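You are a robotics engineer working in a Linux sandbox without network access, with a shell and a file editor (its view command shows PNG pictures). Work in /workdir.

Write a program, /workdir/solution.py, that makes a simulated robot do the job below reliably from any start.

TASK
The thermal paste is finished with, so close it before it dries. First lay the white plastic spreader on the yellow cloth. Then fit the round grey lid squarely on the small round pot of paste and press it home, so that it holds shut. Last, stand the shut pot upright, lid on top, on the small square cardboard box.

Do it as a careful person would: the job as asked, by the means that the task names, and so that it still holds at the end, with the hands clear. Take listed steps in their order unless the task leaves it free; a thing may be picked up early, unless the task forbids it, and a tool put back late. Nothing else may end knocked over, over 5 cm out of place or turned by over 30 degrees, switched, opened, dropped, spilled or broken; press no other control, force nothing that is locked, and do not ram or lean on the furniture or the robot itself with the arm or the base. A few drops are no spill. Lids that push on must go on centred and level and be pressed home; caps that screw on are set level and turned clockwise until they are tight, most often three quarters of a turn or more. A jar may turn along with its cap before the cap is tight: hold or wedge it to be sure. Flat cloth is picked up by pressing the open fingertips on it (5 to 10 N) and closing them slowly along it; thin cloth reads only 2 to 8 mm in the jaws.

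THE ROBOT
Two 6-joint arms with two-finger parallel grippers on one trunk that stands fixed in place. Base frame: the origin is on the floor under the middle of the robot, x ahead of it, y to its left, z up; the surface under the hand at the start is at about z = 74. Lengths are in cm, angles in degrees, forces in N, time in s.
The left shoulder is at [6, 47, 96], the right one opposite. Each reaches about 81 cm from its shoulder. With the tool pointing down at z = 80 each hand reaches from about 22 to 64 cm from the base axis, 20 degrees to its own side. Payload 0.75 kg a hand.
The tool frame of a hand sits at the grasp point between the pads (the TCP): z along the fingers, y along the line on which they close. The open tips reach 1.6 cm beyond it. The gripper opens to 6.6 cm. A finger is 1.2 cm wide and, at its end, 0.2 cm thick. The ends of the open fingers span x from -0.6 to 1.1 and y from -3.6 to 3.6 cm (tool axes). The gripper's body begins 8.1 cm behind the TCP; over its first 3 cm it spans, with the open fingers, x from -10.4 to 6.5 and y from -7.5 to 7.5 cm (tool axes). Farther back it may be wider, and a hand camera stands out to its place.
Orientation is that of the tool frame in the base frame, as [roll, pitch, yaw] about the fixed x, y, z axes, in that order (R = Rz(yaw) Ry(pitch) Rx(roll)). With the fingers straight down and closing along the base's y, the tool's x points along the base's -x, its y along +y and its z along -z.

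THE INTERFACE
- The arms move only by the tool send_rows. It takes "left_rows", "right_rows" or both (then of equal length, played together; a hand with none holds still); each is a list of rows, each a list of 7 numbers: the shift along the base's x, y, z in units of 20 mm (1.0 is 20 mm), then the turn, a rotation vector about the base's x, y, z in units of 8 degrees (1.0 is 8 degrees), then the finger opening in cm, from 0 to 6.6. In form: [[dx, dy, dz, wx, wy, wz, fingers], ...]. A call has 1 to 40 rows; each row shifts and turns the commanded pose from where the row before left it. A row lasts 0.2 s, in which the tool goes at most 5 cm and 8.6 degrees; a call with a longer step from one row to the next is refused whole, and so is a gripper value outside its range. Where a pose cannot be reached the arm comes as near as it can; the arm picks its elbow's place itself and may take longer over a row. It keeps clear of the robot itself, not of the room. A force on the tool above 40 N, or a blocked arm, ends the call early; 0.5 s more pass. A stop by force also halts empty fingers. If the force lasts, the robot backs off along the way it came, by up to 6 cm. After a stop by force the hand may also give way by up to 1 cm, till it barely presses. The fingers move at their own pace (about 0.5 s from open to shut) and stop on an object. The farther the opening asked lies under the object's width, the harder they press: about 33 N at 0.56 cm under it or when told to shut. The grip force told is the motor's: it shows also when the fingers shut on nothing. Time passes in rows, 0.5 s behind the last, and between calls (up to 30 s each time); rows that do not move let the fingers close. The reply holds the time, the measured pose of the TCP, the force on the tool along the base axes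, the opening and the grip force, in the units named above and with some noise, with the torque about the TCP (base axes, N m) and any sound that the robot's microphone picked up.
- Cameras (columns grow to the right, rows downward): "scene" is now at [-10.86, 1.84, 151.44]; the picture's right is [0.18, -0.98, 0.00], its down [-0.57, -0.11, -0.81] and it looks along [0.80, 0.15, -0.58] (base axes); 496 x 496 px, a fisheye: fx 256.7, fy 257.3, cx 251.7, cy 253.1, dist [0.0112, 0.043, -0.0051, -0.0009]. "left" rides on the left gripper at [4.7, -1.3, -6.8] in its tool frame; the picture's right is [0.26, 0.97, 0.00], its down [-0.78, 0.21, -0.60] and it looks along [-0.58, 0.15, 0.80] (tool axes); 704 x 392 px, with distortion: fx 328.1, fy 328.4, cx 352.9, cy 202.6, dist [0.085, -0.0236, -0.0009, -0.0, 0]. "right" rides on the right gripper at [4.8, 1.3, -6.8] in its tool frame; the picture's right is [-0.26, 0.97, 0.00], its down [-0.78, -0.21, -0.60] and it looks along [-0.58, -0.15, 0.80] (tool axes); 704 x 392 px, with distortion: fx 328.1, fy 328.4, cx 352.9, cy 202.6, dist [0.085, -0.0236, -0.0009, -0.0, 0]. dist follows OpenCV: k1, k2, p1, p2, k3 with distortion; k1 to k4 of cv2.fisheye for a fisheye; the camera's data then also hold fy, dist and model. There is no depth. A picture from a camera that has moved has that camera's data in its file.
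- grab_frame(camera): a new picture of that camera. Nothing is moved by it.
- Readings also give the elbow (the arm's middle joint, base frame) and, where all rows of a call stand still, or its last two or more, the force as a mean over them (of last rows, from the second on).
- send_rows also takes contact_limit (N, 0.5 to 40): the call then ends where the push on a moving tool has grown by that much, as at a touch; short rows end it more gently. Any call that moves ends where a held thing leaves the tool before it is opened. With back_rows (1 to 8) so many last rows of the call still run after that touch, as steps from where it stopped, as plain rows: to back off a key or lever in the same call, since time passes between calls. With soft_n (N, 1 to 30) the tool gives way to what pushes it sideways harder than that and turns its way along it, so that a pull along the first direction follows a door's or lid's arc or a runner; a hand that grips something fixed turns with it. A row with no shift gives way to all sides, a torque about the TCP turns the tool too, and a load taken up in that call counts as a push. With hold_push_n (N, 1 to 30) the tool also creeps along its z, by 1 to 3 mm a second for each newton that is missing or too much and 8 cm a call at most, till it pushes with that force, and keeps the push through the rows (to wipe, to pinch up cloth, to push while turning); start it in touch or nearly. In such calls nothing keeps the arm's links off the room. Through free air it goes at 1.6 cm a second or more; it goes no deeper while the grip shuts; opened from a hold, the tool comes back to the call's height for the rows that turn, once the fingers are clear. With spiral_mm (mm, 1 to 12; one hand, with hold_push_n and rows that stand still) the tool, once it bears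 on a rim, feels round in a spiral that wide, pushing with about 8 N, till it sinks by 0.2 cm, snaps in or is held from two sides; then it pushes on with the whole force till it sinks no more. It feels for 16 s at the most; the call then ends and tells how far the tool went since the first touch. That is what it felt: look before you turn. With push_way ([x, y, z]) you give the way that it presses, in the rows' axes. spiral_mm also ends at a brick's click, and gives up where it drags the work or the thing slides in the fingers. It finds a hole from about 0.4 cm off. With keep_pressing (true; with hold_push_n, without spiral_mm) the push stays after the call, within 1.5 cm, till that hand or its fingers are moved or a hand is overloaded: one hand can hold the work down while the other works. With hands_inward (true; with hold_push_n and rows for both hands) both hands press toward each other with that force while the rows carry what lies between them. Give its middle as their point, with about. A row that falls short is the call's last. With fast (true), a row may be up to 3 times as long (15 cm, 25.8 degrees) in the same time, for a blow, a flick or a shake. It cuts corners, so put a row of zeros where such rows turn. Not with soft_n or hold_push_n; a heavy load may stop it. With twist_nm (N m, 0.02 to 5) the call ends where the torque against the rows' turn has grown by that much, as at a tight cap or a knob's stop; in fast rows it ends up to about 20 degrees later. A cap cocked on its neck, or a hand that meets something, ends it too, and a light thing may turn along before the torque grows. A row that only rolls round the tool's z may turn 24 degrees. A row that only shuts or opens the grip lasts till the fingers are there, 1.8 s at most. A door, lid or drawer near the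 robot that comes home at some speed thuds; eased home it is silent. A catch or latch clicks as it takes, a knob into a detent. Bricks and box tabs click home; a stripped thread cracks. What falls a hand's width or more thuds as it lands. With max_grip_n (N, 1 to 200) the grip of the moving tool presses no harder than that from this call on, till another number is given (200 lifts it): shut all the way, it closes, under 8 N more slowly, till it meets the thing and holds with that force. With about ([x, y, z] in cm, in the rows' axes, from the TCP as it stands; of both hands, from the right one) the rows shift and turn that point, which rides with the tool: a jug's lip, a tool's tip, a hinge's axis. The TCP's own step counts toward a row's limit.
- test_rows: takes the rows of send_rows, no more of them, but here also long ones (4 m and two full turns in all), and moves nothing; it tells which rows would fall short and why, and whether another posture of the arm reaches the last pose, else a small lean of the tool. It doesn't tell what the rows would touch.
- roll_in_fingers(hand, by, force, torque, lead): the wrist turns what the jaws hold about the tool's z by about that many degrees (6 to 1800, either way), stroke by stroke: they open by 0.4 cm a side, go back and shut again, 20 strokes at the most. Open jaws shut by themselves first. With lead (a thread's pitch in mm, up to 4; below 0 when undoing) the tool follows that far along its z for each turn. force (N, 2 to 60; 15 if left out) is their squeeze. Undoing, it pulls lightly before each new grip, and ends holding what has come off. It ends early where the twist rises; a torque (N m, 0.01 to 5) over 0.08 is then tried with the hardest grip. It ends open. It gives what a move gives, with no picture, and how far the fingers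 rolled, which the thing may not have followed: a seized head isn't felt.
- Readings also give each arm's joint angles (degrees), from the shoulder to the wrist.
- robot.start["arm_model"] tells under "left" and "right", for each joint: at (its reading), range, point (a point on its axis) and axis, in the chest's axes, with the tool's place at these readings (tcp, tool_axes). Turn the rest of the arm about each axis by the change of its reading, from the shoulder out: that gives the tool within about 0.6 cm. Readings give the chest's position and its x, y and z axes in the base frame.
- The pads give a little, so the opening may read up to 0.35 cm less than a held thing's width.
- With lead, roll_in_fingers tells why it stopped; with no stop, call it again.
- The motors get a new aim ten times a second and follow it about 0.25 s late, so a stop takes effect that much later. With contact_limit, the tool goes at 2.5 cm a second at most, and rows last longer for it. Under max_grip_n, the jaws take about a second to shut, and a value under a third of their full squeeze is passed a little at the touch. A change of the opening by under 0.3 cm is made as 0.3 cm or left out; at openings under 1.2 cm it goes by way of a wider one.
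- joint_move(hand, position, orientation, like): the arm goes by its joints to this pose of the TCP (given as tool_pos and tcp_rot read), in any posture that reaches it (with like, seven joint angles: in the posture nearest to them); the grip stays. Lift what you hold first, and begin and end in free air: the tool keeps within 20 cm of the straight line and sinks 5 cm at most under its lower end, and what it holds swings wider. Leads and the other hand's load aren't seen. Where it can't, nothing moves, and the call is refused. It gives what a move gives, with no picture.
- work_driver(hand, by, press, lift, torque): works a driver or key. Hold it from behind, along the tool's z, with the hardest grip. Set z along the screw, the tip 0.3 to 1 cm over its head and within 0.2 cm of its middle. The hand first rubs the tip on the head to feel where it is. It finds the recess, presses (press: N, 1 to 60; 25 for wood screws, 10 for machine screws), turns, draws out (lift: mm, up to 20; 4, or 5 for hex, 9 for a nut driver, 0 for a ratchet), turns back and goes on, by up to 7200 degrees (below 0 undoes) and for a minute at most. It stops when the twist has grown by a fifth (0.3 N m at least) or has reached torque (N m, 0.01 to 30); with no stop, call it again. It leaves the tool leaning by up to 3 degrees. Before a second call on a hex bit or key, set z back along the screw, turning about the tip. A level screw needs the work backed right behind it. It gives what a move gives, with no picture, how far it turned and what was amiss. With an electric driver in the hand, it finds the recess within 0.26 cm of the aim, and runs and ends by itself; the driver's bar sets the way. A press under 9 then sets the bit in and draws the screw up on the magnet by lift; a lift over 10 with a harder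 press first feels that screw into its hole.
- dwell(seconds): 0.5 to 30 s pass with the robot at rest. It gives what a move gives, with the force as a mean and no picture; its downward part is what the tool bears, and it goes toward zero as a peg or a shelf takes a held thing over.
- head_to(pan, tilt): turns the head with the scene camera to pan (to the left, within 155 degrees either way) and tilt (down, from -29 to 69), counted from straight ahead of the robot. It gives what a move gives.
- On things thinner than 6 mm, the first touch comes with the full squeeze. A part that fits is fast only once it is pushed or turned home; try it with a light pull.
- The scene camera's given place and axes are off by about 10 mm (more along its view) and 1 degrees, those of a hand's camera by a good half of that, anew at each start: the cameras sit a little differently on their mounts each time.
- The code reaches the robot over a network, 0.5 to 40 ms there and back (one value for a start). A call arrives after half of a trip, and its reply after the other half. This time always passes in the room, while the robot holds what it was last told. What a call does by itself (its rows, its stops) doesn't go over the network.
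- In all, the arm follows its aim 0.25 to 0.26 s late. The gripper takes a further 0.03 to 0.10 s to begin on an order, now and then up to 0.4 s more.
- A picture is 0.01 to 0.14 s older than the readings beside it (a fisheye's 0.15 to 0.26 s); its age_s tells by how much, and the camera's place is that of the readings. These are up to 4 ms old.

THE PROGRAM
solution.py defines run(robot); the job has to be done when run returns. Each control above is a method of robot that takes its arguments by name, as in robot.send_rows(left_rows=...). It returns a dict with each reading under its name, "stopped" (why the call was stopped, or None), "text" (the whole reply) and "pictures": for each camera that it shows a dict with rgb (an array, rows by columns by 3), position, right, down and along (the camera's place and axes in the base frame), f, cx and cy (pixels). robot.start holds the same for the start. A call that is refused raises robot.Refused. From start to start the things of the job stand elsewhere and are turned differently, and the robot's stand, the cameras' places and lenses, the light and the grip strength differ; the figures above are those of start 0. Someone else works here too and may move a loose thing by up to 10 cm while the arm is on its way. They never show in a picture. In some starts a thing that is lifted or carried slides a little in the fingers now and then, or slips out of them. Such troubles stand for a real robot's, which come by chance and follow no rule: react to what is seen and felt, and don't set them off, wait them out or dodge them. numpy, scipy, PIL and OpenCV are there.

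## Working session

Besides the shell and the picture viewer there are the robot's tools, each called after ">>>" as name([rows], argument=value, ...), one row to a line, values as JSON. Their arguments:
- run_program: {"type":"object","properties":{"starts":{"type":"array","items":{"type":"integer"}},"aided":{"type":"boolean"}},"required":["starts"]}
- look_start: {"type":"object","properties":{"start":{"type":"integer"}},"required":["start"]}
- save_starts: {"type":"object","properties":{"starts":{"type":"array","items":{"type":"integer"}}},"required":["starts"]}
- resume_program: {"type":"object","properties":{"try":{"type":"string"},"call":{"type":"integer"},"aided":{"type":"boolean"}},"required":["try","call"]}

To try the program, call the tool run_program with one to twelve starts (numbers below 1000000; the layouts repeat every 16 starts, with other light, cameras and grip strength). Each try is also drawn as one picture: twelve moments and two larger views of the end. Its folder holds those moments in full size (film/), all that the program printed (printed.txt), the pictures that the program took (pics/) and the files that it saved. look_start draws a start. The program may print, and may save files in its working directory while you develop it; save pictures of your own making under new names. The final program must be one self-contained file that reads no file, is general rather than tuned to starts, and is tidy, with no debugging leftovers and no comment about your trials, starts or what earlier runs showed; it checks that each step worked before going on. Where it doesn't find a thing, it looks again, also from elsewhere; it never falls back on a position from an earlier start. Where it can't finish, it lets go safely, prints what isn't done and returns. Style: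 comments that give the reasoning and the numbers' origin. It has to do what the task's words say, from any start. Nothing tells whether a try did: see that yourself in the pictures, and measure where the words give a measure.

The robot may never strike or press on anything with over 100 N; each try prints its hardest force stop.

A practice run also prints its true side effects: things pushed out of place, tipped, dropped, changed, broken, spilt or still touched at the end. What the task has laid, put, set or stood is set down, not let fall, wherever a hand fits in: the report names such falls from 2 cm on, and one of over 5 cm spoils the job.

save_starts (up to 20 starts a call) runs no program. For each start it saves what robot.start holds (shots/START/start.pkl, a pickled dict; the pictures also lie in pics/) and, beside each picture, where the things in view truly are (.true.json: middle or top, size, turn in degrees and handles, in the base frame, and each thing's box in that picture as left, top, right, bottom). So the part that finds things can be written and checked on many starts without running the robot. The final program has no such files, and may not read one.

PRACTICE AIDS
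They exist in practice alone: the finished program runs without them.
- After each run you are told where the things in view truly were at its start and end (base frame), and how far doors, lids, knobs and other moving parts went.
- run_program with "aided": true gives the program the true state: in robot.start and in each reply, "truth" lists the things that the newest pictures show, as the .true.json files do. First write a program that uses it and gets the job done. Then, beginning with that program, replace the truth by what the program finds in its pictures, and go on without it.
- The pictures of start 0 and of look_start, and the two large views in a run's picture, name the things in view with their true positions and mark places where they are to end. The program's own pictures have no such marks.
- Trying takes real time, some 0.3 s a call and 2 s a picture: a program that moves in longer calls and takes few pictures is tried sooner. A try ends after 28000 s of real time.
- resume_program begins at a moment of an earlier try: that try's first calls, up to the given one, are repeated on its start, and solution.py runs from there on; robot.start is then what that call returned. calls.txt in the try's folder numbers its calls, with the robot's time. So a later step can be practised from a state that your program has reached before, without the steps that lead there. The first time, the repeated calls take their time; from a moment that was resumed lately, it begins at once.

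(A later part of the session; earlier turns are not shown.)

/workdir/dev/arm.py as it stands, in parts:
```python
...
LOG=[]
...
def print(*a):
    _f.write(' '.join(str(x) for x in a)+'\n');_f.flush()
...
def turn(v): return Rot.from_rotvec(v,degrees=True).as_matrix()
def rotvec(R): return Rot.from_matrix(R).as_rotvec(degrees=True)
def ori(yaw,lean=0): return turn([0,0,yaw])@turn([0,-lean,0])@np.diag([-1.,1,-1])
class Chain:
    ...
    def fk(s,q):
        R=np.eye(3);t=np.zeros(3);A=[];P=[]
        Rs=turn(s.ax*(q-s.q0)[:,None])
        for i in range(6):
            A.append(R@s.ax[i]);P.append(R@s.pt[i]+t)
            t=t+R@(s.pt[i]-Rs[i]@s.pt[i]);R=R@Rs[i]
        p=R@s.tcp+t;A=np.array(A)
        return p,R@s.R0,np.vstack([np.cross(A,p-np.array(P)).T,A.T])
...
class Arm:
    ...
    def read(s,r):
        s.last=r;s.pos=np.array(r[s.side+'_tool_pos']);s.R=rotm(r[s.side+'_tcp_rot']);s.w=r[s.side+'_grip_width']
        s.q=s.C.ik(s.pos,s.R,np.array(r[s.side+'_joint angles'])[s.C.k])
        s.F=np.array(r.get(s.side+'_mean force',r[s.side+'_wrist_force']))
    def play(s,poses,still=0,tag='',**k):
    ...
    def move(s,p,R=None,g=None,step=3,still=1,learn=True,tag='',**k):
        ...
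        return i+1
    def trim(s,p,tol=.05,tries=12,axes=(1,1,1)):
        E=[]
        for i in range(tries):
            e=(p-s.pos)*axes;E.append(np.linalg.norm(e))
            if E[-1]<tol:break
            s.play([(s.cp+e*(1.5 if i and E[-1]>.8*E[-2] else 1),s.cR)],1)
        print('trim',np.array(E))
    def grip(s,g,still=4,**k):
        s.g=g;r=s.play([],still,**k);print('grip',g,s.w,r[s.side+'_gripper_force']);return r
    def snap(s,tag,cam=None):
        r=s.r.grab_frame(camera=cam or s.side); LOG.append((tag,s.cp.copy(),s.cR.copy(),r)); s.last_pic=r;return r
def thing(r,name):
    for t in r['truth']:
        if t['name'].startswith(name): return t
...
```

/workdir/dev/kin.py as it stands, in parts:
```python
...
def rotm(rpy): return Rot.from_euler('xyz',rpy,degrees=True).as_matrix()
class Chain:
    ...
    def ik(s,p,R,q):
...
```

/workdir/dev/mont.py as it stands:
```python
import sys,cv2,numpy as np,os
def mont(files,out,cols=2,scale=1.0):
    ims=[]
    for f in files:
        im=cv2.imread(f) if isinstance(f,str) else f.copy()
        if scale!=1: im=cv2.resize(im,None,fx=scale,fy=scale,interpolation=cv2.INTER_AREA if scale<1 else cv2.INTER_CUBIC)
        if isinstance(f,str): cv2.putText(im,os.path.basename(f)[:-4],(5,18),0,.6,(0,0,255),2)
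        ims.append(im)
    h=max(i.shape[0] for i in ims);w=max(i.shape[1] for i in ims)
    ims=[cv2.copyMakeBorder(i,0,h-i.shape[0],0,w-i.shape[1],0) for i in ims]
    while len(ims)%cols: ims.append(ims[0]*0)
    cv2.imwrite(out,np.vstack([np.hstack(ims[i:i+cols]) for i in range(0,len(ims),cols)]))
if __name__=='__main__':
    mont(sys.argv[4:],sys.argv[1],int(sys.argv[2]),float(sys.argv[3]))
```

View /workdir/pics/m.png

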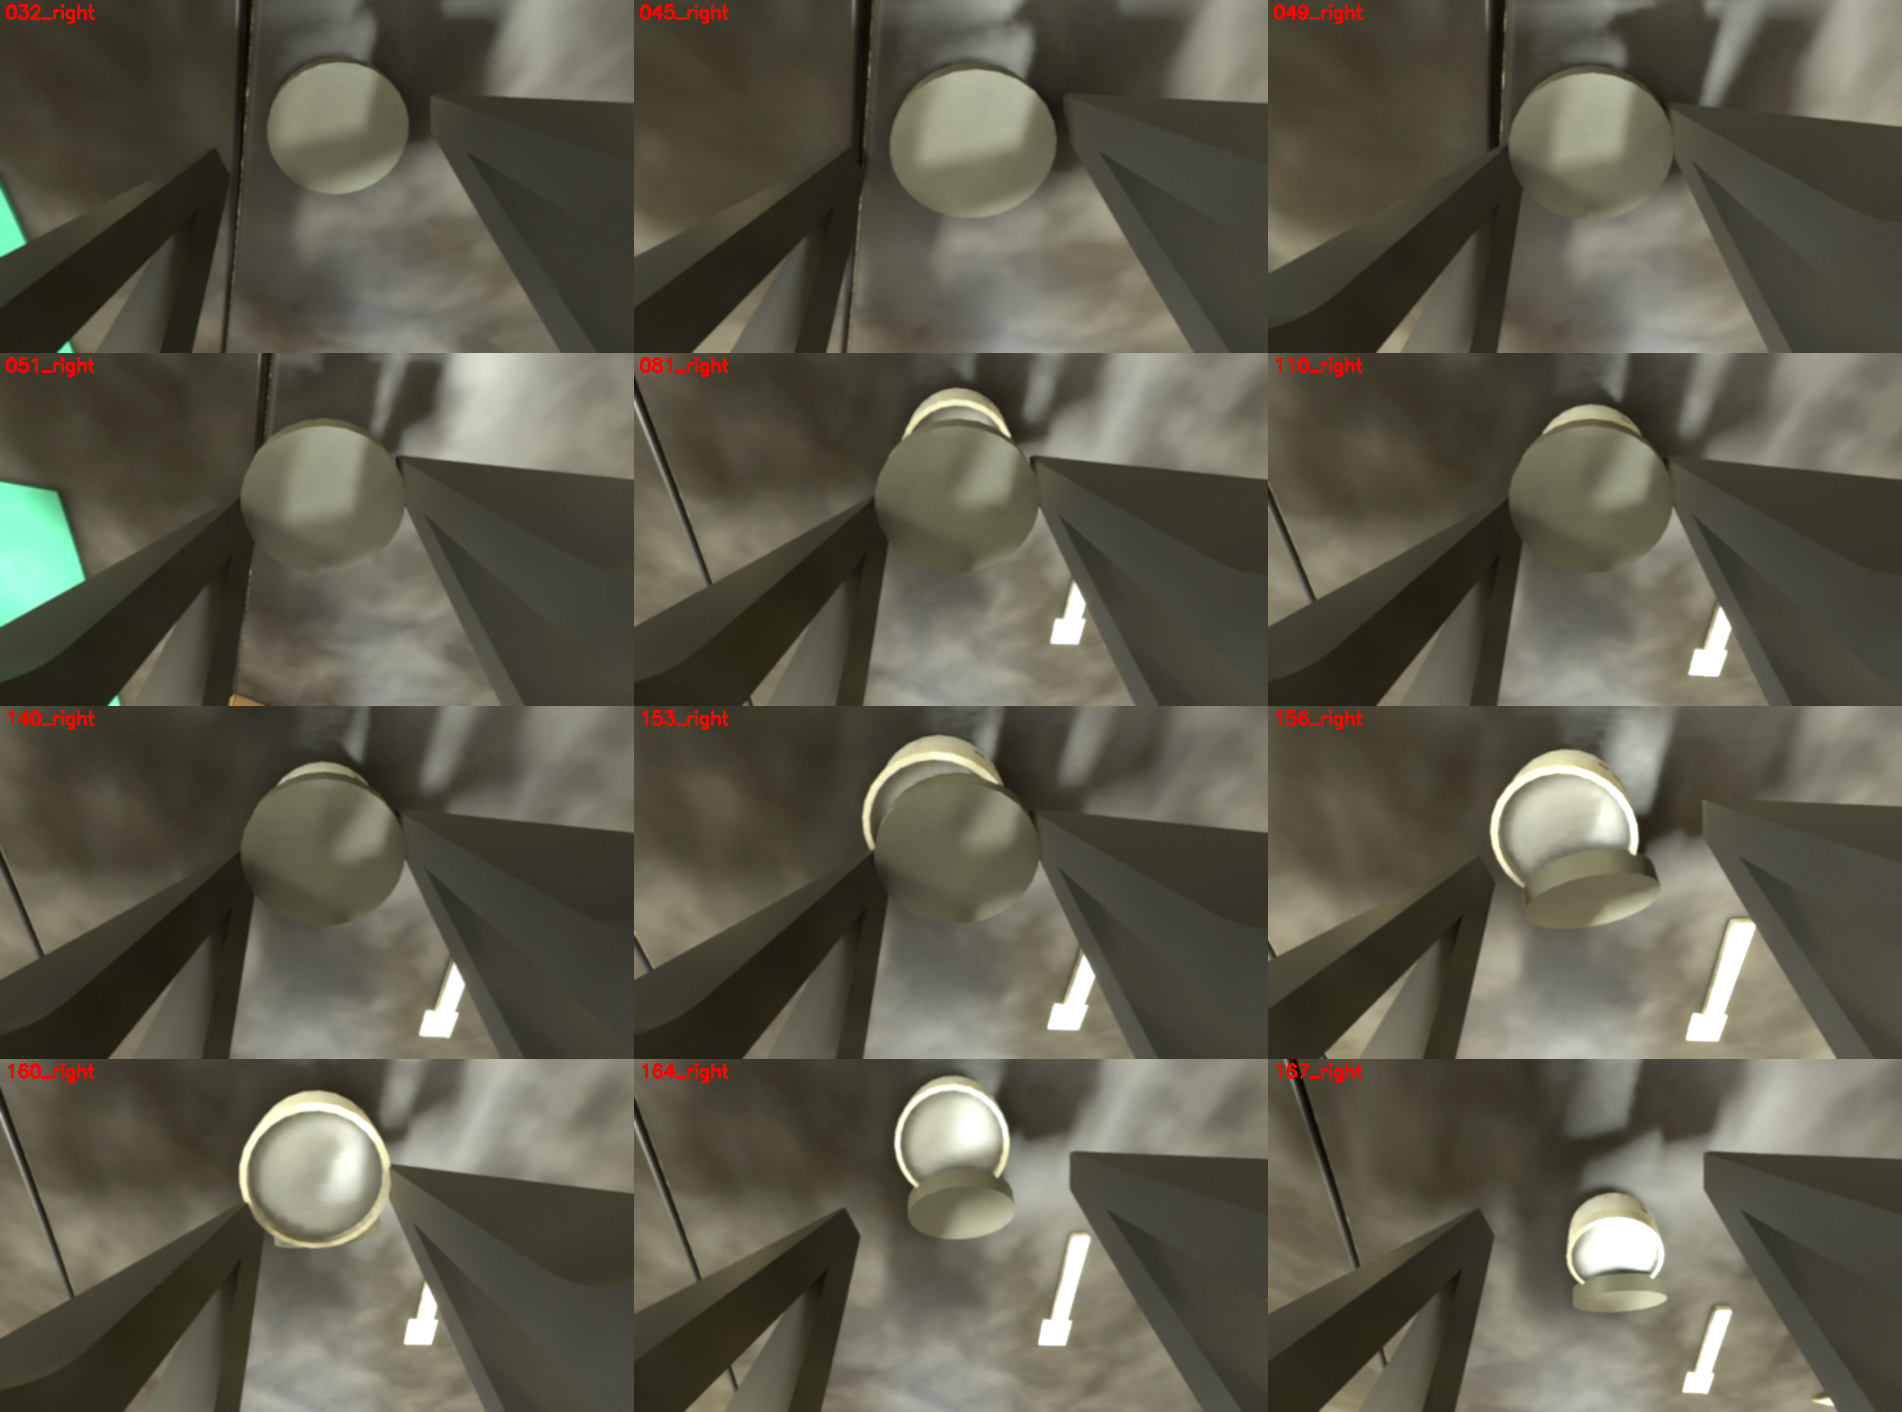

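```bash
cd /workdir; python3 - <<'EOF'
import sys; sys.path.insert(0,'/workdir/dev')
from kin import *
np.set_printoptions(precision=2,suppress=True,linewidth=200,floatmode='fixed',sign=' ')
st=pickle.load(open('/workdir/shots/5/start.pkl','rb'));C=Chain(st,'right')
L=pickle.load(open('/workdir/runs/005_start5/log.pkl','rb'))
prev=None;n=0
for tag,cp,cR,r in L:
    if 'right_tool_pos' not in r: continue
    q=np.array(r['right_joint angles'])[C.k]
    qc=C.ik(cp,cR,q); qm=C.ik(np.array(r['right_tool_pos']),rotm(r['right_tcp_rot']),q)
    n+=1
    if prev is not None and (n<16 or 108<n<134): print('%-4s'%tag[:4],'dqc',(qc-pc)[:5],'dq',(qm-prev)[:5],'lag',(qc-qm)[:5])
    prev=qm;pc=qc
EOF
```

```text
go   dqc [ 0.32  5.53  2.15 -0.20 -8.27] dq [ 0.06  5.29  2.57  0.05 -8.36] lag [ 0.41  1.23 -0.48 -0.87 -0.17]
     dqc [-0.05  0.28 -0.49 -0.00  0.21] dq [ 0.00  0.32  0.08  0.02 -0.10] lag [ 0.36  1.18 -1.04 -0.88  0.15]
     dqc [-0.09  0.16 -1.24  0.00  1.08] dq [-0.01  0.22 -1.20 -0.01  0.97] lag [ 0.28  1.12 -1.09 -0.87  0.25]
     dqc [-0.04 -0.11  0.37 -0.00 -0.26] dq [-0.01  0.01 -0.02 -0.00  0.01] lag [ 0.25  1.00 -0.69 -0.87 -0.02]
     dqc [-0.05 -0.19  0.59 -0.00 -0.41] dq [-0.07 -0.01  0.04 -0.00 -0.03] lag [ 0.26  0.82 -0.14 -0.87 -0.40]
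     dqc [ 0.05 -0.17  0.53 -0.00 -0.36] dq [ 0.01  0.05  0.62  0.01 -0.47] lag [ 0.31  0.60 -0.22 -0.89 -0.29]
     dqc [ 0.03 -0.11 -0.65  0.00  0.76] dq [ 0.02  0.02  0.01  0.01  0.16] lag [ 0.33  0.47 -0.89 -0.89  0.30]
     dqc [ 0.00  0.02 -0.94  0.00  0.92] dq [-0.04 -0.03 -0.92 -0.01  1.06] lag [ 0.37  0.53 -0.91 -0.88  0.17]
     dqc [ 0.05  0.09  0.21 -0.00 -0.31] dq [-0.00  0.02 -0.06 -0.00  0.04] lag [ 0.42  0.60 -0.64 -0.88 -0.18]
     dqc [ 0.07  0.11  0.41 -0.00 -0.52] dq [ 0.01 -0.01  0.04 -0.01 -0.43] lag [ 0.48  0.72 -0.27 -0.87 -0.27]
     dqc [ 0.07 -0.17  0.87 -0.00 -0.70] dq [ 0.07  0.01  0.58  0.01 -0.50] lag [ 0.47  0.54  0.02 -0.88 -0.47]
     dqc [-0.03 -0.08 -0.09 -0.00  0.17] dq [ 0.06 -0.01  0.14 -0.12 -0.03] lag [ 0.38  0.47 -0.21 -0.76 -0.27]
     dqc [-0.07 -0.03 -0.48  0.00  0.51] dq [-0.00 -0.01  0.02  0.00  0.09] lag [ 0.31  0.45 -0.71 -0.76  0.14]
go   dqc [ 0.27  7.11  1.58 -0.67 -8.77] dq [ 0.16  6.11  1.48 -0.42 -8.58] lag [ 0.42  1.44 -0.61 -1.01 -0.04]
     dqc [ 0.11 -0.04  0.57 -0.01 -0.54] dq [ 0.03 -0.02  0.03 -0.05 -0.11] lag [ 0.17  0.69 -0.90 -0.13  0.44]
     dqc [ 0.10 -0.07  0.65 -0.01 -0.58] dq [ 0.06  0.01  0.52 -0.09 -0.40] lag [ 0.20  0.61 -0.77 -0.04  0.27]
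     dqc [ 0.03  0.00 -0.20  0.00  0.20] dq [ 0.01 -0.01  0.05 -0.00 -0.04] lag [ 0.22  0.62 -1.02 -0.03  0.51]
     dqc [ 0.03  0.02 -0.38  0.01  0.36] dq [ 0.11  0.01 -0.05  0.05  0.13] lag [ 0.14  0.63 -1.36 -0.08  0.74]
     dqc [-0.16  0.07 -0.43  0.00  0.36] dq [-0.02 -0.04 -0.29  0.00  0.33] lag [ 0.01  0.74 -1.50 -0.08  0.76]
     dqc [-0.08  0.08  0.01 -0.00 -0.09] dq [-0.00  0.02 -0.07  0.00  0.05] lag [-0.08  0.80 -1.42 -0.09  0.62]
     dqc [ 0.00  0.35  0.03 -0.01 -0.38] dq [-0.01  0.03 -0.05  0.00  0.02] lag [-0.07  1.13 -1.34 -0.10  0.22]
     dqc [ 0.00  0.35  0.02 -0.01 -0.38] dq [ 0.02  0.09 -0.04 -0.02 -0.37] lag [-0.09  1.39 -1.28 -0.09  0.21]
     dqc [ 0.00  0.35  0.02 -0.01 -0.37] dq [-0.06  0.37 -0.06  0.08 -0.44] lag [-0.03  1.37 -1.20 -0.17  0.28]
     dqc [ 0.00  0.36  0.02 -0.01 -0.37] dq [-0.00  0.22  0.03 -0.06 -0.34] lag [-0.02  1.51 -1.21 -0.13  0.25]
     dqc [ 0.00  0.36  0.01 -0.01 -0.37] dq [-0.01  0.07  0.09 -0.02 -0.48] lag [-0.01  1.79 -1.29 -0.11  0.36]
     dqc [ 0.00  0.36  0.01 -0.01 -0.37] dq [-0.01  0.04 -0.02  0.04 -0.24] lag [-0.00  2.12 -1.26 -0.16  0.23]
     dqc [ 0.00  0.36  0.00 -0.01 -0.37] dq [-0.03  0.10 -0.10  0.04 -0.22] lag [ 0.02  2.38 -1.15 -0.20  0.08]
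     dqc [ 0.00  0.36  0.00 -0.01 -0.36] dq [ 0.06  0.02 -0.09 -0.16 -0.21] lag [-0.04  2.73 -1.06 -0.05 -0.07]
     dqc [ 0.00  0.37 -0.00 -0.01 -0.36] dq [-0.01  0.02  0.05 -0.02 -0.39] lag [-0.03  3.07 -1.11 -0.04 -0.05]
     dqc [ 0.00  0.37 -0.01 -0.01 -0.36] dq [-0.04  0.04 -0.05  0.09 -0.12] lag [ 0.01  3.40 -1.07 -0.14 -0.29]
rela dqc [-0.16 -1.66 -1.09  1.22  2.56] dq [-0.35  0.23 -0.58  1.29  1.21] lag [ 0.20  1.51 -1.59 -0.21  1.06]
     dqc [-0.00  0.00 -0.00  0.00  0.00] dq [ 0.04  0.29 -0.19 -0.03  0.44] lag [ 0.16  1.22 -1.40 -0.18  0.62]
     dqc [ 0.00  0.00  0.00  0.00  0.00] dq [ 0.00  0.04 -0.07 -0.00  0.04] lag [ 0.16  1.19 -1.33 -0.18  0.58]
lift dqc [ 0.19 -6.37 -0.16 -0.28  4.33] dq [ 0.19 -4.41 -0.06 -0.25  4.31] lag [ 0.16 -0.78 -1.43 -0.21  0.60]
lowe dqc [ 0.04  6.13  1.43 -0.09 -5.34] dq [ 0.03  3.87  0.94 -0.06 -5.22] lag [ 0.16  1.49 -0.94 -0.25  0.48]
     dqc [ 0.00  0.00  0.00 -0.00 -0.00] dq [-0.01  0.16 -0.08  0.10  0.11] lag [ 0.18  1.33 -0.85 -0.36  0.37]
lift dqc [ 0.03 -6.18 -1.21 -0.00  5.04] dq [ 0.11 -4.08 -0.50 -0.19  4.52] lag [ 0.10 -0.77 -1.56 -0.16  0.88]
lift dqc [ 2.35 -4.06 10.77  0.05 -6.36] dq [ 2.20 -4.52  9.98 -0.13 -5.65] lag [ 0.25 -0.31 -0.77  0.01  0.17]
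```

```bash
cd /workdir; python3 - <<'EOF'
s=open('dev/arm.py').read()
i=s.index("    def trim(s");j=s.index("    def grip(s")
s=s[:i]+'''    def nudge(s,p,still=1,learn=(0,1,4),tag=''):
        use=[0,1,4];J=s.C.fk(s.q)[2][:3]*np.pi/180
        dq=np.zeros(6);dq[use]=np.linalg.solve(J[:,use],p-s.pos)
        way=np.where(abs(dq)*np.linalg.norm(J,axis=0)>.015,np.sign(dq),0)
        mid=(s.lag[1]+s.lag[-1])/2;now=s.C.ik(s.cp,s.cR,s.q)-s.q
        half=(s.lag[1]-s.lag[-1])/2
        lag=np.where(way>0,s.lag[1],np.where(way<0,s.lag[-1],np.clip(now,mid-.4*half,mid+.4*half)))
        q0=s.q;q=q0+dq*abs(way)
        r=s.play([s.C.fk(q+lag)[:2]],still,tag)
        for j in learn:
            if way[j]:
                e=(q-s.q)[j]*.7;s.lag[way[j]][j]+=e
                if s.lag[1][j]<s.lag[-1][j]+.05:s.lag[-way[j]][j]=s.lag[way[j]][j]-.05*way[j]
        if tag:print(tag,'err',s.pos-p,'want',dq[use],'got',(s.q-q0)[:5],'Fz',s.F[2])
    def trim(s,p,tol=.04,tries=8):
        E=[]
        for i in range(tries):
            s.nudge(p);E.append(np.linalg.norm(p-s.pos))
            if E[-1]<tol:break
        print('trim',np.array(E))
'''+s[j:]
open('dev/arm.py','w').write(s)
EOF
cat > dev/e4.py <<'EOF'
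OFF=np.array([0,0.,0])
def tr(A,n):
    t=thing(A.last,n) ; return (t['centre'],t['tilt']) if t else None
def main(robot):
    A=Arm(robot,'right')
    T={n:np.array(thing(robot.start,n)['centre']) for n in ['paste spreader','pot of','lid of','boxed','yellow lint']}
    lid=T['lid of'];pot=T['pot of'];R=ori(25)
    p0=np.r_[lid[:2],82];A.move(p0+[0,0,5],R,tag='go');A.move(p0+[3,3,3],R,tag='go');A.move(p0+[-2,-2,5],R,tag='go');A.move(p0,R,g=5.8,tag='go');A.trim(p0)
    p0[2]=76.5;A.move(p0,R,tag='go');A.trim(p0)
    for i in range(10):
        z=A.pos[2];A.nudge(np.r_[p0[:2],z-.25],learn=(0,4),tag='down')
        if A.F[2]>9:break
    A.nudge(A.pos+[0,0,.08],tag='relax',learn=())
    A.grip(0,6);print(tr(A,'lid'),A.pos);A.snap('gripped')
    A.move(A.pos+[0,0,4],R,step=1,tag='lift');print(tr(A,'lid'),A.pos,A.w)
    D=[]
    for z in(78.5,77.2,76.8):
        c=np.array(tr(A,'lid')[0]);p=A.pos+np.r_[pot[:2],z]+OFF-c
        A.move(p,R,step=1.5,tag='over')
        A.trim(p);print(tr(A,'lid'),A.pos)
    for i in range(10):
        D.append(A.pos-tr(A,'lid')[0]);p=np.mean(D,0)+np.r_[pot[:2],0]+OFF;p[2]=A.pos[2]-.15
        A.nudge(p,learn=(0,4),tag='down');print(tr(A,'lid'),tr(A,'pot'))
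        if A.F[2]>9:break
    A.snap('touch')
    K=np.array([1,4.6,4,.2,.65,.2])
    qc=A.C.ik(A.cp,A.cR,A.q)
    for i in range(8):
        J=A.C.fk(A.q)[2][:3];qc=qc+J.T@[0,0,-3]/100/K
        r=A.play([A.C.fk(qc)[:2]],2);print('press',A.pos,A.F,(qc-A.q)[:5],tr(A,'lid'),tr(A,'pot'),A.w)
        if A.F[2]>31 or r['stopped']:break
    A.snap('pressed')
    A.play([A.C.fk(A.q+(A.lag[1]+A.lag[-1])/2)[:2]],2);print(A.pos);A.grip(6);print(tr(A,'lid'),tr(A,'pot'));A.snap('released')
    A.grip(0,6);A.move(A.pos+[0,0,3],R,step=1,tag='lift');print(tr(A,'lid'),tr(A,'pot'));A.snap('lifted')
    A.move(A.pos-[0,0,3],R,step=1,tag='lower');A.grip(6);A.move(A.pos+[0,0,3],R,step=1,tag='lift');A.snap('end')
    A.move(A.pos+[-4,-2,-1],R,step=1,tag='lift');A.snap('end')
EOF
cat dev/arm.py dev/e4.py > solution.py
```

```text
(no output)
```

>>> run_program(starts=[5], aided=true)

```text
start 5: the program ran to its end; ended at 73 s after 74 calls; force stops 0; side effects: none; picture: runs/006_start5/film.png
truly, at the start (base frame, cm): paste spreader middle [40.0, -12.8, 74.2], turned 13.0 degrees; yellow lint-free cloth middle [35.5, 3.7, 74.1], its own corners [[27.3, -4.6, 74.1], [42.7, -4.5, 74.1], [43.2, 11.0, 74.1], [27.8, 10.9, 74.1]], 100% lying open; pot of thermal paste middle [33.3, -20.6, 74.9], turned -12.0 degrees; boxed cooler middle [67.1, -29.2, 78.5], turned -26.0 degrees; lid of the paste pot middle [41.0, -29.0, 74.3], turned 0.0 degrees; network card middle [52.2, -49.9, 75.1], turned 0.0 degrees; usb stick middle [61.0, -13.0, 74.4], turned 0.0 degrees; yellow-tagged hard disk middle [53.8, 7.5, 75.3], turned 90.0 degrees; dusting brush middle [66.0, -51.7, 74.6], turned 90.0 degrees; white-tagged hard disk middle [53.8, 19.5, 75.3], turned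 90.0 degrees; eight gigabyte memory module middle [50.0, -65.0, 74.4], turned 0.0 degrees
truly, at the end (base frame, cm): paste spreader middle [40.0, -12.8, 74.2], turned 13.0 degrees; yellow lint-free cloth middle [35.5, 3.7, 74.1], its own corners [[27.3, -4.6, 74.1], [42.7, -4.5, 74.1], [43.2, 11.0, 74.1], [27.8, 10.9, 74.1]], 100% lying open; pot of thermal paste middle [33.1, -20.9, 74.9], turned -15.0 degrees; boxed cooler middle [67.1, -29.2, 78.5], turned -26.0 degrees; lid of the paste pot middle [33.1, -20.9, 75.8], turned 0.0 degrees; usb stick middle [61.0, -13.0, 74.4], turned 0.0 degrees; network card middle [52.2, -49.9, 75.1], turned 0.0 degrees; yellow-tagged hard disk middle [53.8, 7.5, 75.3], turned 90.0 degrees; white-tagged hard disk middle [53.8, 19.5, 75.3], turned 90.0 degrees
```

```bash
cd /workdir; d=$(ls -d runs/* | tail -1); cat $d/dbg.txt | sed 's/way .*F/F/' | cut -c1-170 | tail -n +5; cd $d/pics; python3 ../../../dev/mont.py /workdir/pics/m.png 3 .7 $(ls *_right.png | tail -6)
```

```text
trim [0.12 0.16 0.18 0.06 0.09 0.12 0.1  0.04]
go t 14.0 err [-0.56 -0.2  -0.35] [-0.25  0.77  0.1 ] F [ 1.2 -0.5  5.1] w 5.8
trim [0.13 0.19 0.11 0.06 0.1  0.02]
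down err [-0.03  0.06  0.03] want [ 0.01  0.37 -0.31] got [ 0.01  0.34 -0.03  0.33 -0.22] Fz 6.0
down err [-0.01 -0.05  0.  ] want [-0.1   0.37 -0.36] got [-0.26  0.36  0.01  0.33 -0.28] Fz 5.2
down err [-0.02 -0.03  0.02] want [ 0.06  0.37 -0.46] got [ 0.03  0.34 -0.    0.01 -0.34] Fz 6.0
down err [-0.04  0.    0.14] want [ 0.03  0.37 -0.46] got [ 0.05  0.2  -0.08  0.01 -0.02] Fz 7.2
down err [0.01 0.03 0.23] want [-0.02  0.37 -0.48] got [ 0.02  0.01  0.04 -0.02 -0.26] Fz 13.4
relax err [-0.04 -0.02 -0.02] want [-0.   -0.12  0.12] got [-0.01 -0.06 -0.06  0.01  0.32] Fz -10.0
grip 0 4.14 32.9
([41.1, -29.3, 74.5], 1) [ 41.01 -28.97  75.82]
lift t 28.6 err [0.24 0.06 0.18] [ 0.17 -0.36 -0.1 ] F [-1.1 -1.2 -9.4] w 4.14
([41.4, -29.2, 78.6], 1) [ 41.25 -28.91  80.  ] 4.14
over t 31.0 err [0.31 0.25 0.04] [ 0.24 -0.99 -0.1 ] F [-1.  -3.4  3.9] w 4.14
trim [0.05 0.04 0.04 0.04 0.02]
([33.4, -20.9, 78.6], 2) [ 33.13 -20.32  79.91]
over t 36.5 err [ 0.08 -0.04  0.13] [ 0.22 -0.01  0.4 ] F [2.5 1.8 6.6] w 4.14
trim [0.09 0.15 0.11 0.03]
([33.3, -20.5, 77.2], 1) [ 33.   -20.02  78.5 ]
over t 41.2 err [-0.02  0.01 -0.05] [-0.13  0.05 -0.2 ] F [1.6 2.6 6.2] w 4.14
trim [0.13 0.02]
([33.3, -20.7, 76.7], 1) [ 33.01 -20.13  78.09]
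down err [ 0.09 -0.01 -0.04] want [ 0.11  0.23 -0.4 ] got [ 0.05  0.31 -0.05 -0.16 -0.55] Fz 6.3
([33.4, -20.6, 76.5], 1) ([33.3, -20.6, 74.9], 0)
down err [ 0.03 -0.04  0.  ] want [ 0.11  0.22 -0.02] got [ 0.01  0.16  0.13  0.05 -0.19] Fz 3.5
([33.3, -20.6, 76.4], 1) ([33.3, -20.6, 74.9], 0)
down err [0.03 0.1  0.03] want [ 0.05  0.23 -0.23] got [ 0.11  0.2  -0.04  0.04 -0.38] Fz 5.9
([33.4, -20.5, 76.3], 1) ([33.3, -20.6, 74.9], 0)
down err [-0.03 -0.04  0.03] want [-0.06  0.22  0.09] got [-0.05  0.08  0.2  -0.04 -0.06] Fz 4.9
([33.3, -20.6, 76.2], 1) ([33.3, -20.6, 74.9], 0)
down err [ 0.01 -0.05 -0.04] want [ 0.    0.23 -0.33] got [-0.06  0.3  -0.02 -0.   -0.28] Fz 6.3
([33.3, -20.6, 76.0], 1) ([33.3, -20.7, 74.9], 0)
down err [0.1  0.05 0.14] want [ 0.06  0.23 -0.28] got [ 0.02 -0.    0.04 -0.06 -0.45] Fz 9.0
([33.4, -20.5, 76.0], 1) ([33.4, -20.6, 74.9], 0)
down err [0.09 0.05 0.14] want [0.05 0.22 0.1 ] got [ 0.01  0.01  0.02  0.   -0.02] Fz 7.3
([33.4, -20.5, 76.0], 1) ([33.4, -20.6, 74.9], 0)
down err [0.07 0.06 0.14] want [0.03 0.22 0.1 ] got [ 0.02 -0.    0.04 -0.   -0.03] Fz 8.1
([33.4, -20.5, 76.0], 1) ([33.4, -20.6, 74.9], 0)
down err [0.06 0.05 0.14] want [0.01 0.22 0.07] got [-0.02  0.04 -0.04  0.05  0.1 ] Fz 8.5
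([33.4, -20.5, 76.0], 1) ([33.4, -20.6, 74.9], 0)
down err [-0.01  0.01  0.15] want [0.01 0.22 0.05] got [ 0.08  0.04 -0.07 -0.14  0.39] Fz 8.2
([33.3, -20.6, 76.0], 1) ([33.3, -20.6, 74.9], 0)
press [ 32.95 -20.1   77.27] [-2.78 -3.93  8.1 ] [ 0.26  1.66 -0.6  -0.32  0.54] ([33.3, -20.7, 76.0], 1) ([33.3, -20.6, 74.9], 0) 4.14
press [ 32.95 -20.1   77.26] [ 2.82  1.75 12.03] [ 0.26  1.9  -0.45 -0.32  0.56] ([33.2, -20.7, 76.0], 1) ([33.3, -20.6, 74.9], 0) 4.14
press [ 32.94 -20.12  77.23] [-0.74 -2.23 14.35] [ 0.27  2.13 -0.36 -0.31  0.63] ([33.2, -20.7, 75.9], 1) ([33.3, -20.6, 74.9], 0) 4.14
press [ 32.94 -20.12  77.23] [ 3.37  1.83 17.05] [ 0.27  2.38 -0.22 -0.3   0.63] ([33.2, -20.7, 75.9], 1) ([33.3, -20.6, 74.9], 0) 4.14
press [ 32.92 -20.17  77.21] [ 2.12  0.6  17.65] [ 0.26  2.64 -0.17 -0.15  0.67] ([33.2, -20.7, 75.9], 1) ([33.3, -20.7, 74.9], 0) 4.14
  >> heard: snap
press [ 32.9  -20.17  77.13] [ 6.61  5.74 19.25] [ 0.23  2.79 -0.06 -0.13  0.81] ([33.2, -20.7, 75.8], 1) ([33.2, -20.7, 74.9], 0) 4.14
press [ 32.89 -20.18  77.11] [ 5.45  5.35 21.71] [ 0.28  3.04  0.02 -0.27  0.91] ([33.2, -20.7, 75.8], 1) ([33.2, -20.7, 74.9], 0) 4.1
press [ 32.87 -20.19  77.08] [ 7.12  6.29 23.92] [ 0.22  3.26  0.13 -0.11  0.93] ([33.2, -20.7, 75.8], 0) ([33.2, -20.7, 74.9], 0) 4.1
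[ 32.88 -20.2   77.13]
grip 6 6.01 0.0
([33.2, -20.7, 75.8], 0) ([33.2, -20.7, 74.9], 0)
grip 0 4.1 32.9
lift t 67.3 err [-0.08 -0.12 -0.1 ] [-0.22  0.01 -0.2 ] F [-0.1  0.1 -9.5] w 4.1
([33.1, -20.9, 78.7], 0) ([33.1, -20.9, 77.8], 0)
lower t 68.7 err [-0.04 -0.05  0.12] [ 0.01  0.22 -0.1 ] F [1.2 1.8 9. ] w 4.1
grip 6 6.01 0.1
lift t 71.5 err [0.01 0.   0.06] [-0.5  -0.35  0.7 ] F [  0.3  -0.9 -10.1] w 6.01
lift t 73.3 err [0.15 0.1  0.18] [ 0.44 -0.23  0.2 ] F [ 9.2  9.7 -6.2] w 6.01
```

View /workdir/pics/m.png

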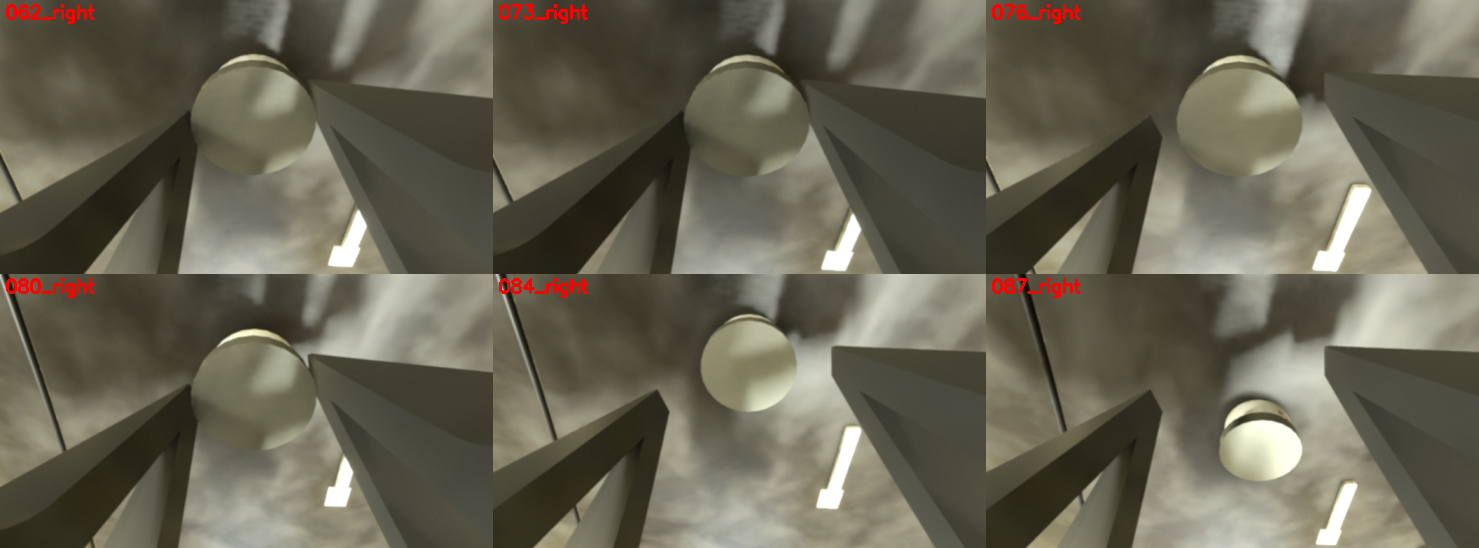

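```bash
cd /workdir; cat > dev/e5.py <<'EOF'
def az(p): return np.degrees(np.arctan2(p[1]+47,p[0]-6))
def main(robot):
    A=Arm(robot,'right');B=Arm(robot,'left')
    TT={n:thing(robot.start,n) for n in ['paste spreader','pot of','lid of','boxed','yellow lint']}
    LOG.append(('start',None,None,robot.start))
    T={n:np.array(t['centre']) for n,t in TT.items()}
    B.move([28,38,105],ori(0));A.move([30,-50,104],ori(0))
    LOG.append(('head',None,None,robot.head_to(pan=-15,tilt=55)));A.snap('scene','scene')
    A.move([30,-28,97],ori(10,-15));A.snap('survey')
    c=T['yellow lint'];a=az(c);u=np.array([np.cos(np.radians(a)),np.sin(np.radians(a)),0])
    A.move(np.r_[c[:2],90]-3*u,ori(a,15));A.snap('cloth')
    A.move(np.r_[c[:2],79]-3.5*u,ori(a,15),still=3);A.snap('tips');A.grip(2.5);A.snap('tips');A.grip(6.6)
    A.move(A.pos+[0,0,8])
    p=T['paste spreader'];y=(TT['paste spreader']['yaw']-az(p)+90)%180-90+az(p);u=turn([0,0,y])[:,0]
    for z,b in((88,3),(81,1),(77.5,0)):
        A.move(np.r_[p[:2],z]-b*u,ori(y,10),still=3);A.snap('spreader')
    A.move(A.pos+[0,0,8])
    for n,ln in(('pot of',0),('lid of',10)):
        p=T[n];y=az(p);u=turn([0,0,y])[:,0]
        for z,b in((88,4),(81,3),(78.5,0)):
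            A.move(np.r_[p[:2],z]-b*u,ori(y,ln),still=3);A.snap(n)
        A.move(A.pos+[0,0,9])
    p=T['boxed'];y=az(p);u=turn([0,0,y])[:,0];ln=np.clip((np.hypot(p[0]-6,p[1]+47)-55)*3.2,0,45)
    for z,b in((93,10),(88,0)):
        A.move(np.r_[p[:2],z]-b*u,ori(y,ln),still=3);A.snap('box')
    A.snap('scene2','scene')
    if abs(T['lid of'][0]-36)<.1 and T['lid of'][1]<-33:
      A.move([36,-15,92],ori(45))
      for y,ln in((0,0),(45,0),(90,0),(135,0),(-45,0),(45,15),(45,30),(0,15),(90,15)):
        for z in(75.7,78,81):
          d=np.array([32,-15,z])-A.cp;w=rotvec(ori(y,ln)@A.cR.T)
          rows=[[0,0,0,*(w/8),6.6],[*(d/2),0,0,0,6.6]]+[[-.25,0,0,0,0,0,6.6]]*38
          t=robot.test_rows(right_rows=[[float(x) for x in r] for r in rows])['text'];print(y,ln,z,t[:200])
EOF
cat dev/arm.py dev/e5.py > solution.py
```

```text
(no output)
```

>>> run_program(starts=[16,17], aided=true)

```text
start 16: the program ran to its end; ended at 46 s after 68 calls; force stops 0; side effects: none; picture: runs/007_start16/film.png
truly, at the start (base frame, cm): paste spreader middle [24.3, -14.5, 74.2], turned 116.0 degrees; yellow lint-free cloth middle [30.5, -1.3, 74.1], its own corners [[22.3, -9.6, 74.1], [37.7, -9.5, 74.1], [38.2, 6.0, 74.1], [22.8, 5.9, 74.1]], 100% lying open; pot of thermal paste middle [33.4, -22.6, 74.9], turned 155.0 degrees; boxed cooler middle [52.4, -38.4, 78.5], turned 178.0 degrees; lid of the paste pot middle [36.0, -34.0, 74.3], turned 0.0 degrees; network card middle [47.2, -54.9, 75.1], turned 0.0 degrees; yellow-tagged hard disk middle [48.8, 2.5, 75.3], turned 90.0 degrees; white-tagged hard disk middle [48.8, 14.5, 75.3], turned 90.0 degrees; usb stick middle [56.0, -18.0, 74.4], turned 0.0 degrees; dusting brush middle [61.0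, -56.7, 74.6], turned 90.0 degrees; bottle of cleaning alcohol trigger middle [60.9, 23.0, 92.0], turned to -0.0 degrees (shut 0.0, open 20.0); eight gigabyte memory module middle [45.0, -70.0, 74.4], turned 0.0 degrees; green antistatic mat top [56.0, -58.0, 74.2], turned 0.0 degrees; bottle of cleaning alcohol middle [64.0, 23.0, 85.2], turned 0.0 degrees; test monitor middle [83.8, -24.5, 93.2], turned 0.0 degrees; dock erase button middle [73.8, 7.0, 80.1], slid to -0.0 (shut 0.0, open 0.2)
truly, at the end (base frame, cm): paste spreader middle [24.3, -14.5, 74.2], turned 116.0 degrees; yellow lint-free cloth middle [30.5, -1.3, 74.1], its own corners [[22.3, -9.6, 74.1], [37.7, -9.5, 74.1], [38.2, 6.0, 74.1], [22.8, 5.9, 74.1]], 100% lying open; pot of thermal paste middle [33.4, -22.6, 74.9], turned 155.0 degrees; boxed cooler middle [52.4, -38.4, 78.5], turned 178.0 degrees; lid of the paste pot middle [36.0, -34.0, 74.3], turned 0.0 degrees; usb stick middle [56.0, -18.0, 74.4], turned 0.0 degrees; yellow-tagged hard disk middle [48.8, 2.5, 75.3], turned 90.0 degrees; case screw middle [44.0, 46.9, 74.8], turned 0.0 degrees; white-tagged hard disk middle [48.8, 14.5, 75.3], turned 90.0 degrees; case screw middle [44.0, 49.2, 74.8], turned 51.0 degrees; case screw middle [46.0, 47.1, 74.8], turned 17.0 degrees; screw dish middle [46.0, 48.0, 74.9], turned 0.0 degrees; case screw middle [46.0, 49.0, 74.8], turned 68.0 degrees; case screw middle [48.0, 46.9, 74.8], turned 34.0 degrees; case screw middle [48.0, 49.2, 74.8], turned 85.0 degrees; bottle of cleaning alcohol trigger middle [60.9, 23.0, 92.0], turned to -0.0 degrees (shut 0.0, open 20.0)
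truly, parts that move: bottle of cleaning alcohol trigger turns from 0 (shut) to 20 (open) degrees: -0 at the start, -0 to -0 on the way, -0 at the end; dock erase button slides from 0 (shut) to 2 (open) mm: -0 at the start, -0 to -0 on the way, -0 at the end

start 17: the program ran to its end; ended at 44 s after 40 calls; force stops 0; side effects: none; picture: runs/007_start17/film.png
truly, at the start (base frame, cm): paste spreader middle [35.1, -2.5, 74.2], turned 14.0 degrees; yellow lint-free cloth middle [35.5, 8.7, 74.1], its own corners [[27.3, 0.4, 74.1], [42.7, 0.5, 74.1], [43.2, 16.0, 74.1], [27.8, 15.9, 74.1]], 100% lying open; pot of thermal paste middle [38.5, -13.6, 74.9], turned -173.0 degrees; boxed cooler middle [64.1, -23.0, 78.5], turned 166.0 degrees; lid of the paste pot middle [41.0, -24.0, 74.3], turned 0.0 degrees; usb stick middle [61.0, -8.0, 74.4], turned 0.0 degrees; yellow-tagged hard disk middle [53.8, 12.5, 75.3], turned 90.0 degrees; white-tagged hard disk middle [53.8, 24.5, 75.3], turned 90.0 degrees; bottle of cleaning alcohol trigger middle [65.9, 33.0, 92.0], turned to -0.0 degrees (shut 0.0, open 20.0); network card middle [52.2, -44.9, 75.1], turned 0.0 degrees
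truly, at the end (base frame, cm): paste spreader middle [35.1, -2.5, 74.2], turned 14.0 degrees; yellow lint-free cloth middle [35.5, 8.7, 74.1], its own corners [[27.3, 0.4, 74.1], [42.7, 0.5, 74.1], [43.2, 16.0, 74.1], [27.8, 15.9, 74.1]], 100% lying open; pot of thermal paste middle [38.5, -13.6, 74.9], turned -173.0 degrees; boxed cooler middle [64.1, -23.0, 78.5], turned 166.0 degrees; usb stick middle [61.0, -8.0, 74.4], turned 0.0 degrees; dusting brush middle [66.0, -46.7, 74.6], turned 90.0 degrees; lid of the paste pot middle [41.0, -24.0, 74.3], turned 0.0 degrees; test monitor middle [88.8, -14.5, 93.2], turned 0.0 degrees; network card middle [52.2, -44.9, 75.1], turned 0.0 degrees; video lead middle [84.8, -41.9, 75.2]; blue video plug middle [83.5, -44.0, 74.9], turned 95.0 degrees; green antistatic mat top [61.0, -48.0, 74.2], turned 0.0 degrees; yellow-tagged hard disk middle [53.8, 12.5, 75.3], turned 90.0 degrees; bottle of cleaning alcohol trigger middle [65.9, 33.0, 92.0], turned to -0.0 degrees (shut 0.0, open 20.0); eight gigabyte memory module middle [50.0, -60.0, 74.4], turned 0.0 degrees; test monitor cord middle [93.7, 4.8, 77.7]
truly, parts that move: bottle of cleaning alcohol trigger turns from 0 (shut) to 20 (open) degrees: -0 at the start, -0 to -0 on the way, -0 at the end; monitor power button slides from 0 (shut) to 2 (open) mm: -0 at the start, -0 to -0 on the way, -0 at the end
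```

```bash
cd /workdir; cut -c1-190 runs/*_start16/dbg.txt; d=$(ls -d runs/*_start16); cd $d/pics; python3 ../../../dev/mont.py /workdir/pics/m.png 4 .65 $(ls *.png | tail -n +4)
```

```text
grip 2.5 2.53 0.1
grip 6.6 6.59 0.0
0 0 75.7 right hand would fall short: row 20, 21, 22, 23, 24, 25, 26, 27, 28, 29, 30, 31, 32, 33, 34, 35, 36, 37, 38, 39, 40 (row 20: the arm would meet the robot's body; short by 0.5 cm and
0 0 78 right hand would fall short: row 26, 27, 28, 29, 30, 31, 32, 33, 34, 35, 36, 37, 38, 39, 40 (row 26: the arm would meet the robot's body; short by 0.6 cm and 0.0 degrees; no clear pos
0 0 81 right hand would fall short: row 28, 29, 30, 31, 32, 33, 34, 35, 36, 37, 38, 39, 40 (row 28: the arm would meet the robot's body; short by 0.4 cm and 0.0 degrees; no clear posture rea
45 0 75.7 right hand would fall short: row 19, 20, 21, 22, 23, 24, 25, 26, 27, 28, 29, 30, 31, 32, 33, 34, 35, 36, 37, 38, 39, 40 (row 19: the arm would meet the robot's body; short by 0.5 c
45 0 78 right hand would fall short: row 19, 20, 21, 22, 23, 24, 25, 26, 27, 28, 29, 30, 31, 32, 33, 34, 35, 36, 37, 38, 39, 40 (row 19: the arm would meet the robot's body; short by 0.4 cm 
45 0 81 right hand would fall short: row 22, 23, 24, 25, 26, 27, 28, 29, 30, 31, 32, 33, 34, 35, 36, 37, 38, 39, 40 (row 22: the arm would meet the robot's body; short by 0.4 cm and 0.0 degr
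90 0 75.7 right hand would fall short: row 20, 21, 22, 23, 24, 25, 26, 27, 28, 29, 30, 31, 32, 33, 34, 35, 36, 37, 38, 39, 40 (row 20: the arm would meet the robot's body; short by 0.8 cm an
90 0 78 right hand would fall short: row 20, 21, 22, 23, 24, 25, 26, 27, 28, 29, 30, 31, 32, 33, 34, 35, 36, 37, 38, 39, 40 (row 20: the arm would meet the robot's body; short by 0.6 cm and 
90 0 81 right hand would fall short: row 22, 23, 24, 25, 26, 27, 28, 29, 30, 31, 32, 33, 34, 35, 36, 37, 38, 39, 40 (row 22: the arm would meet the robot's body; short by 0.7 cm and 0.0 degr
135 0 75.7 right hand would fall short: row 20, 21, 22, 23, 24, 25, 26, 27, 28, 29, 30, 31, 32, 33, 34, 35, 36, 37, 38, 39, 40 (row 20: the arm would meet the robot's body; short by 0.7 cm a
135 0 78 right hand would fall short: row 20, 21, 22, 23, 24, 25, 26, 27, 28, 29, 30, 31, 32, 33, 34, 35, 36, 37, 38, 39, 40 (row 20: the arm would meet the robot's body; short by 0.6 cm and
135 0 81 right hand would fall short: row 23, 24, 25, 26, 27, 28, 29, 30, 31, 32, 33, 34, 35, 36, 37, 38, 39, 40 (row 23: the arm would meet the robot's body; short by 0.7 cm and 0.0 degrees
-45 0 75.7 right hand would fall short: row 19, 20, 21, 22, 23, 24, 25, 26, 27, 28, 29, 30, 31, 32, 33, 34, 35, 36, 37, 38, 39, 40 (row 19: the arm would meet the robot's body; short by 0.5 
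-45 0 78 right hand would fall short: row 19, 20, 21, 22, 23, 24, 25, 26, 27, 28, 29, 30, 31, 32, 33, 34, 35, 36, 37, 38, 39, 40 (row 19: the arm would meet the robot's body; short by 0.4 cm
-45 0 81 right hand would fall short: row 22, 23, 24, 25, 26, 27, 28, 29, 30, 31, 32, 33, 34, 35, 36, 37, 38, 39, 40 (row 22: the arm would meet the robot's body; short by 0.4 cm and 0.0 deg
45 15 75.7 right hand would fall short: row 16, 17, 18, 19, 20, 21, 22, 23, 24, 25, 26, 27, 28, 29, 30, 31, 32, 33, 34, 35, 36, 37, 38, 39, 40 (row 16: the arm would meet the robot's body; s
45 15 78 right hand would fall short: row 18, 19, 20, 21, 22, 23, 24, 25, 26, 27, 28, 29, 30, 31, 32, 33, 34, 35, 36, 37, 38, 39, 40 (row 18: the arm would meet the robot's body; short by 0.
45 15 81 right hand would fall short: row 21, 22, 23, 24, 25, 26, 27, 28, 29, 30, 31, 32, 33, 34, 35, 36, 37, 38, 39, 40 (row 21: the arm would meet the robot's body; short by 0.5 cm and 0.0
45 30 75.7 right hand would fall short: row 13, 14, 15, 16, 17, 18, 19, 20, 21, 22, 23, 24, 25, 26, 27, 28, 29, 30, 31, 32, 33, 34, 35, 36, 37, 38, 39, 40 (row 13: the arm would meet the rob
45 30 78 right hand would fall short: row 2, 15, 16, 17, 18, 19, 20, 21, 22, 23, 24, 25, 26, 27, 28, 29, 30, 31, 32, 33, 34, 35, 36, 37, 38, 39, 40 (row 2: the arm can't take that pose from 
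45 30 81 right hand would fall short: row 19, 20, 21, 22, 23, 24, 25, 26, 27, 28, 29, 30, 31, 32, 33, 34, 35, 36, 37, 38, 39, 40 (row 19: the arm would meet the robot's body; short by 0.5 cm
0 15 75.7 right hand would fall short: row 15, 16, 17, 18, 19, 20, 21, 22, 23, 24, 25, 26, 27, 28, 29, 30, 31, 32, 33, 34, 35, 36, 37, 38, 39, 40 (row 15: the arm would meet the robot's body
0 15 78 right hand would fall short: row 23, 24, 25, 26, 27, 28, 29, 30, 31, 32, 33, 34, 35, 36, 37, 38, 39, 40 (row 23: the arm would meet the robot's body; short by 0.3 cm and 0.0 degrees;
0 15 81 right hand would fall short: row 27, 28, 29, 30, 31, 32, 33, 34, 35, 36, 37, 38, 39, 40 (row 27: the arm would meet the robot's body; short by 0.6 cm and 0.0 degrees; no clear postur
90 15 75.7 right hand would fall short: row 17, 18, 19, 20, 21, 22, 23, 24, 25, 26, 27, 28, 29, 30, 31, 32, 33, 34, 35, 36, 37, 38, 39, 40 (row 17: the arm would meet the robot's body; short
90 15 78 right hand would fall short: row 20, 21, 22, 23, 24, 25, 26, 27, 28, 29, 30, 31, 32, 33, 34, 35, 36, 37, 38, 39, 40 (row 20: the arm would meet the robot's body; short by 0.7 cm and
90 15 81 right hand would fall short: row 21, 22, 23, 24, 25, 26, 27, 28, 29, 30, 31, 32, 33, 34, 35, 36, 37, 38, 39, 40 (row 21: the arm would meet the robot's body; short by 0.5 cm and 0.0
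```

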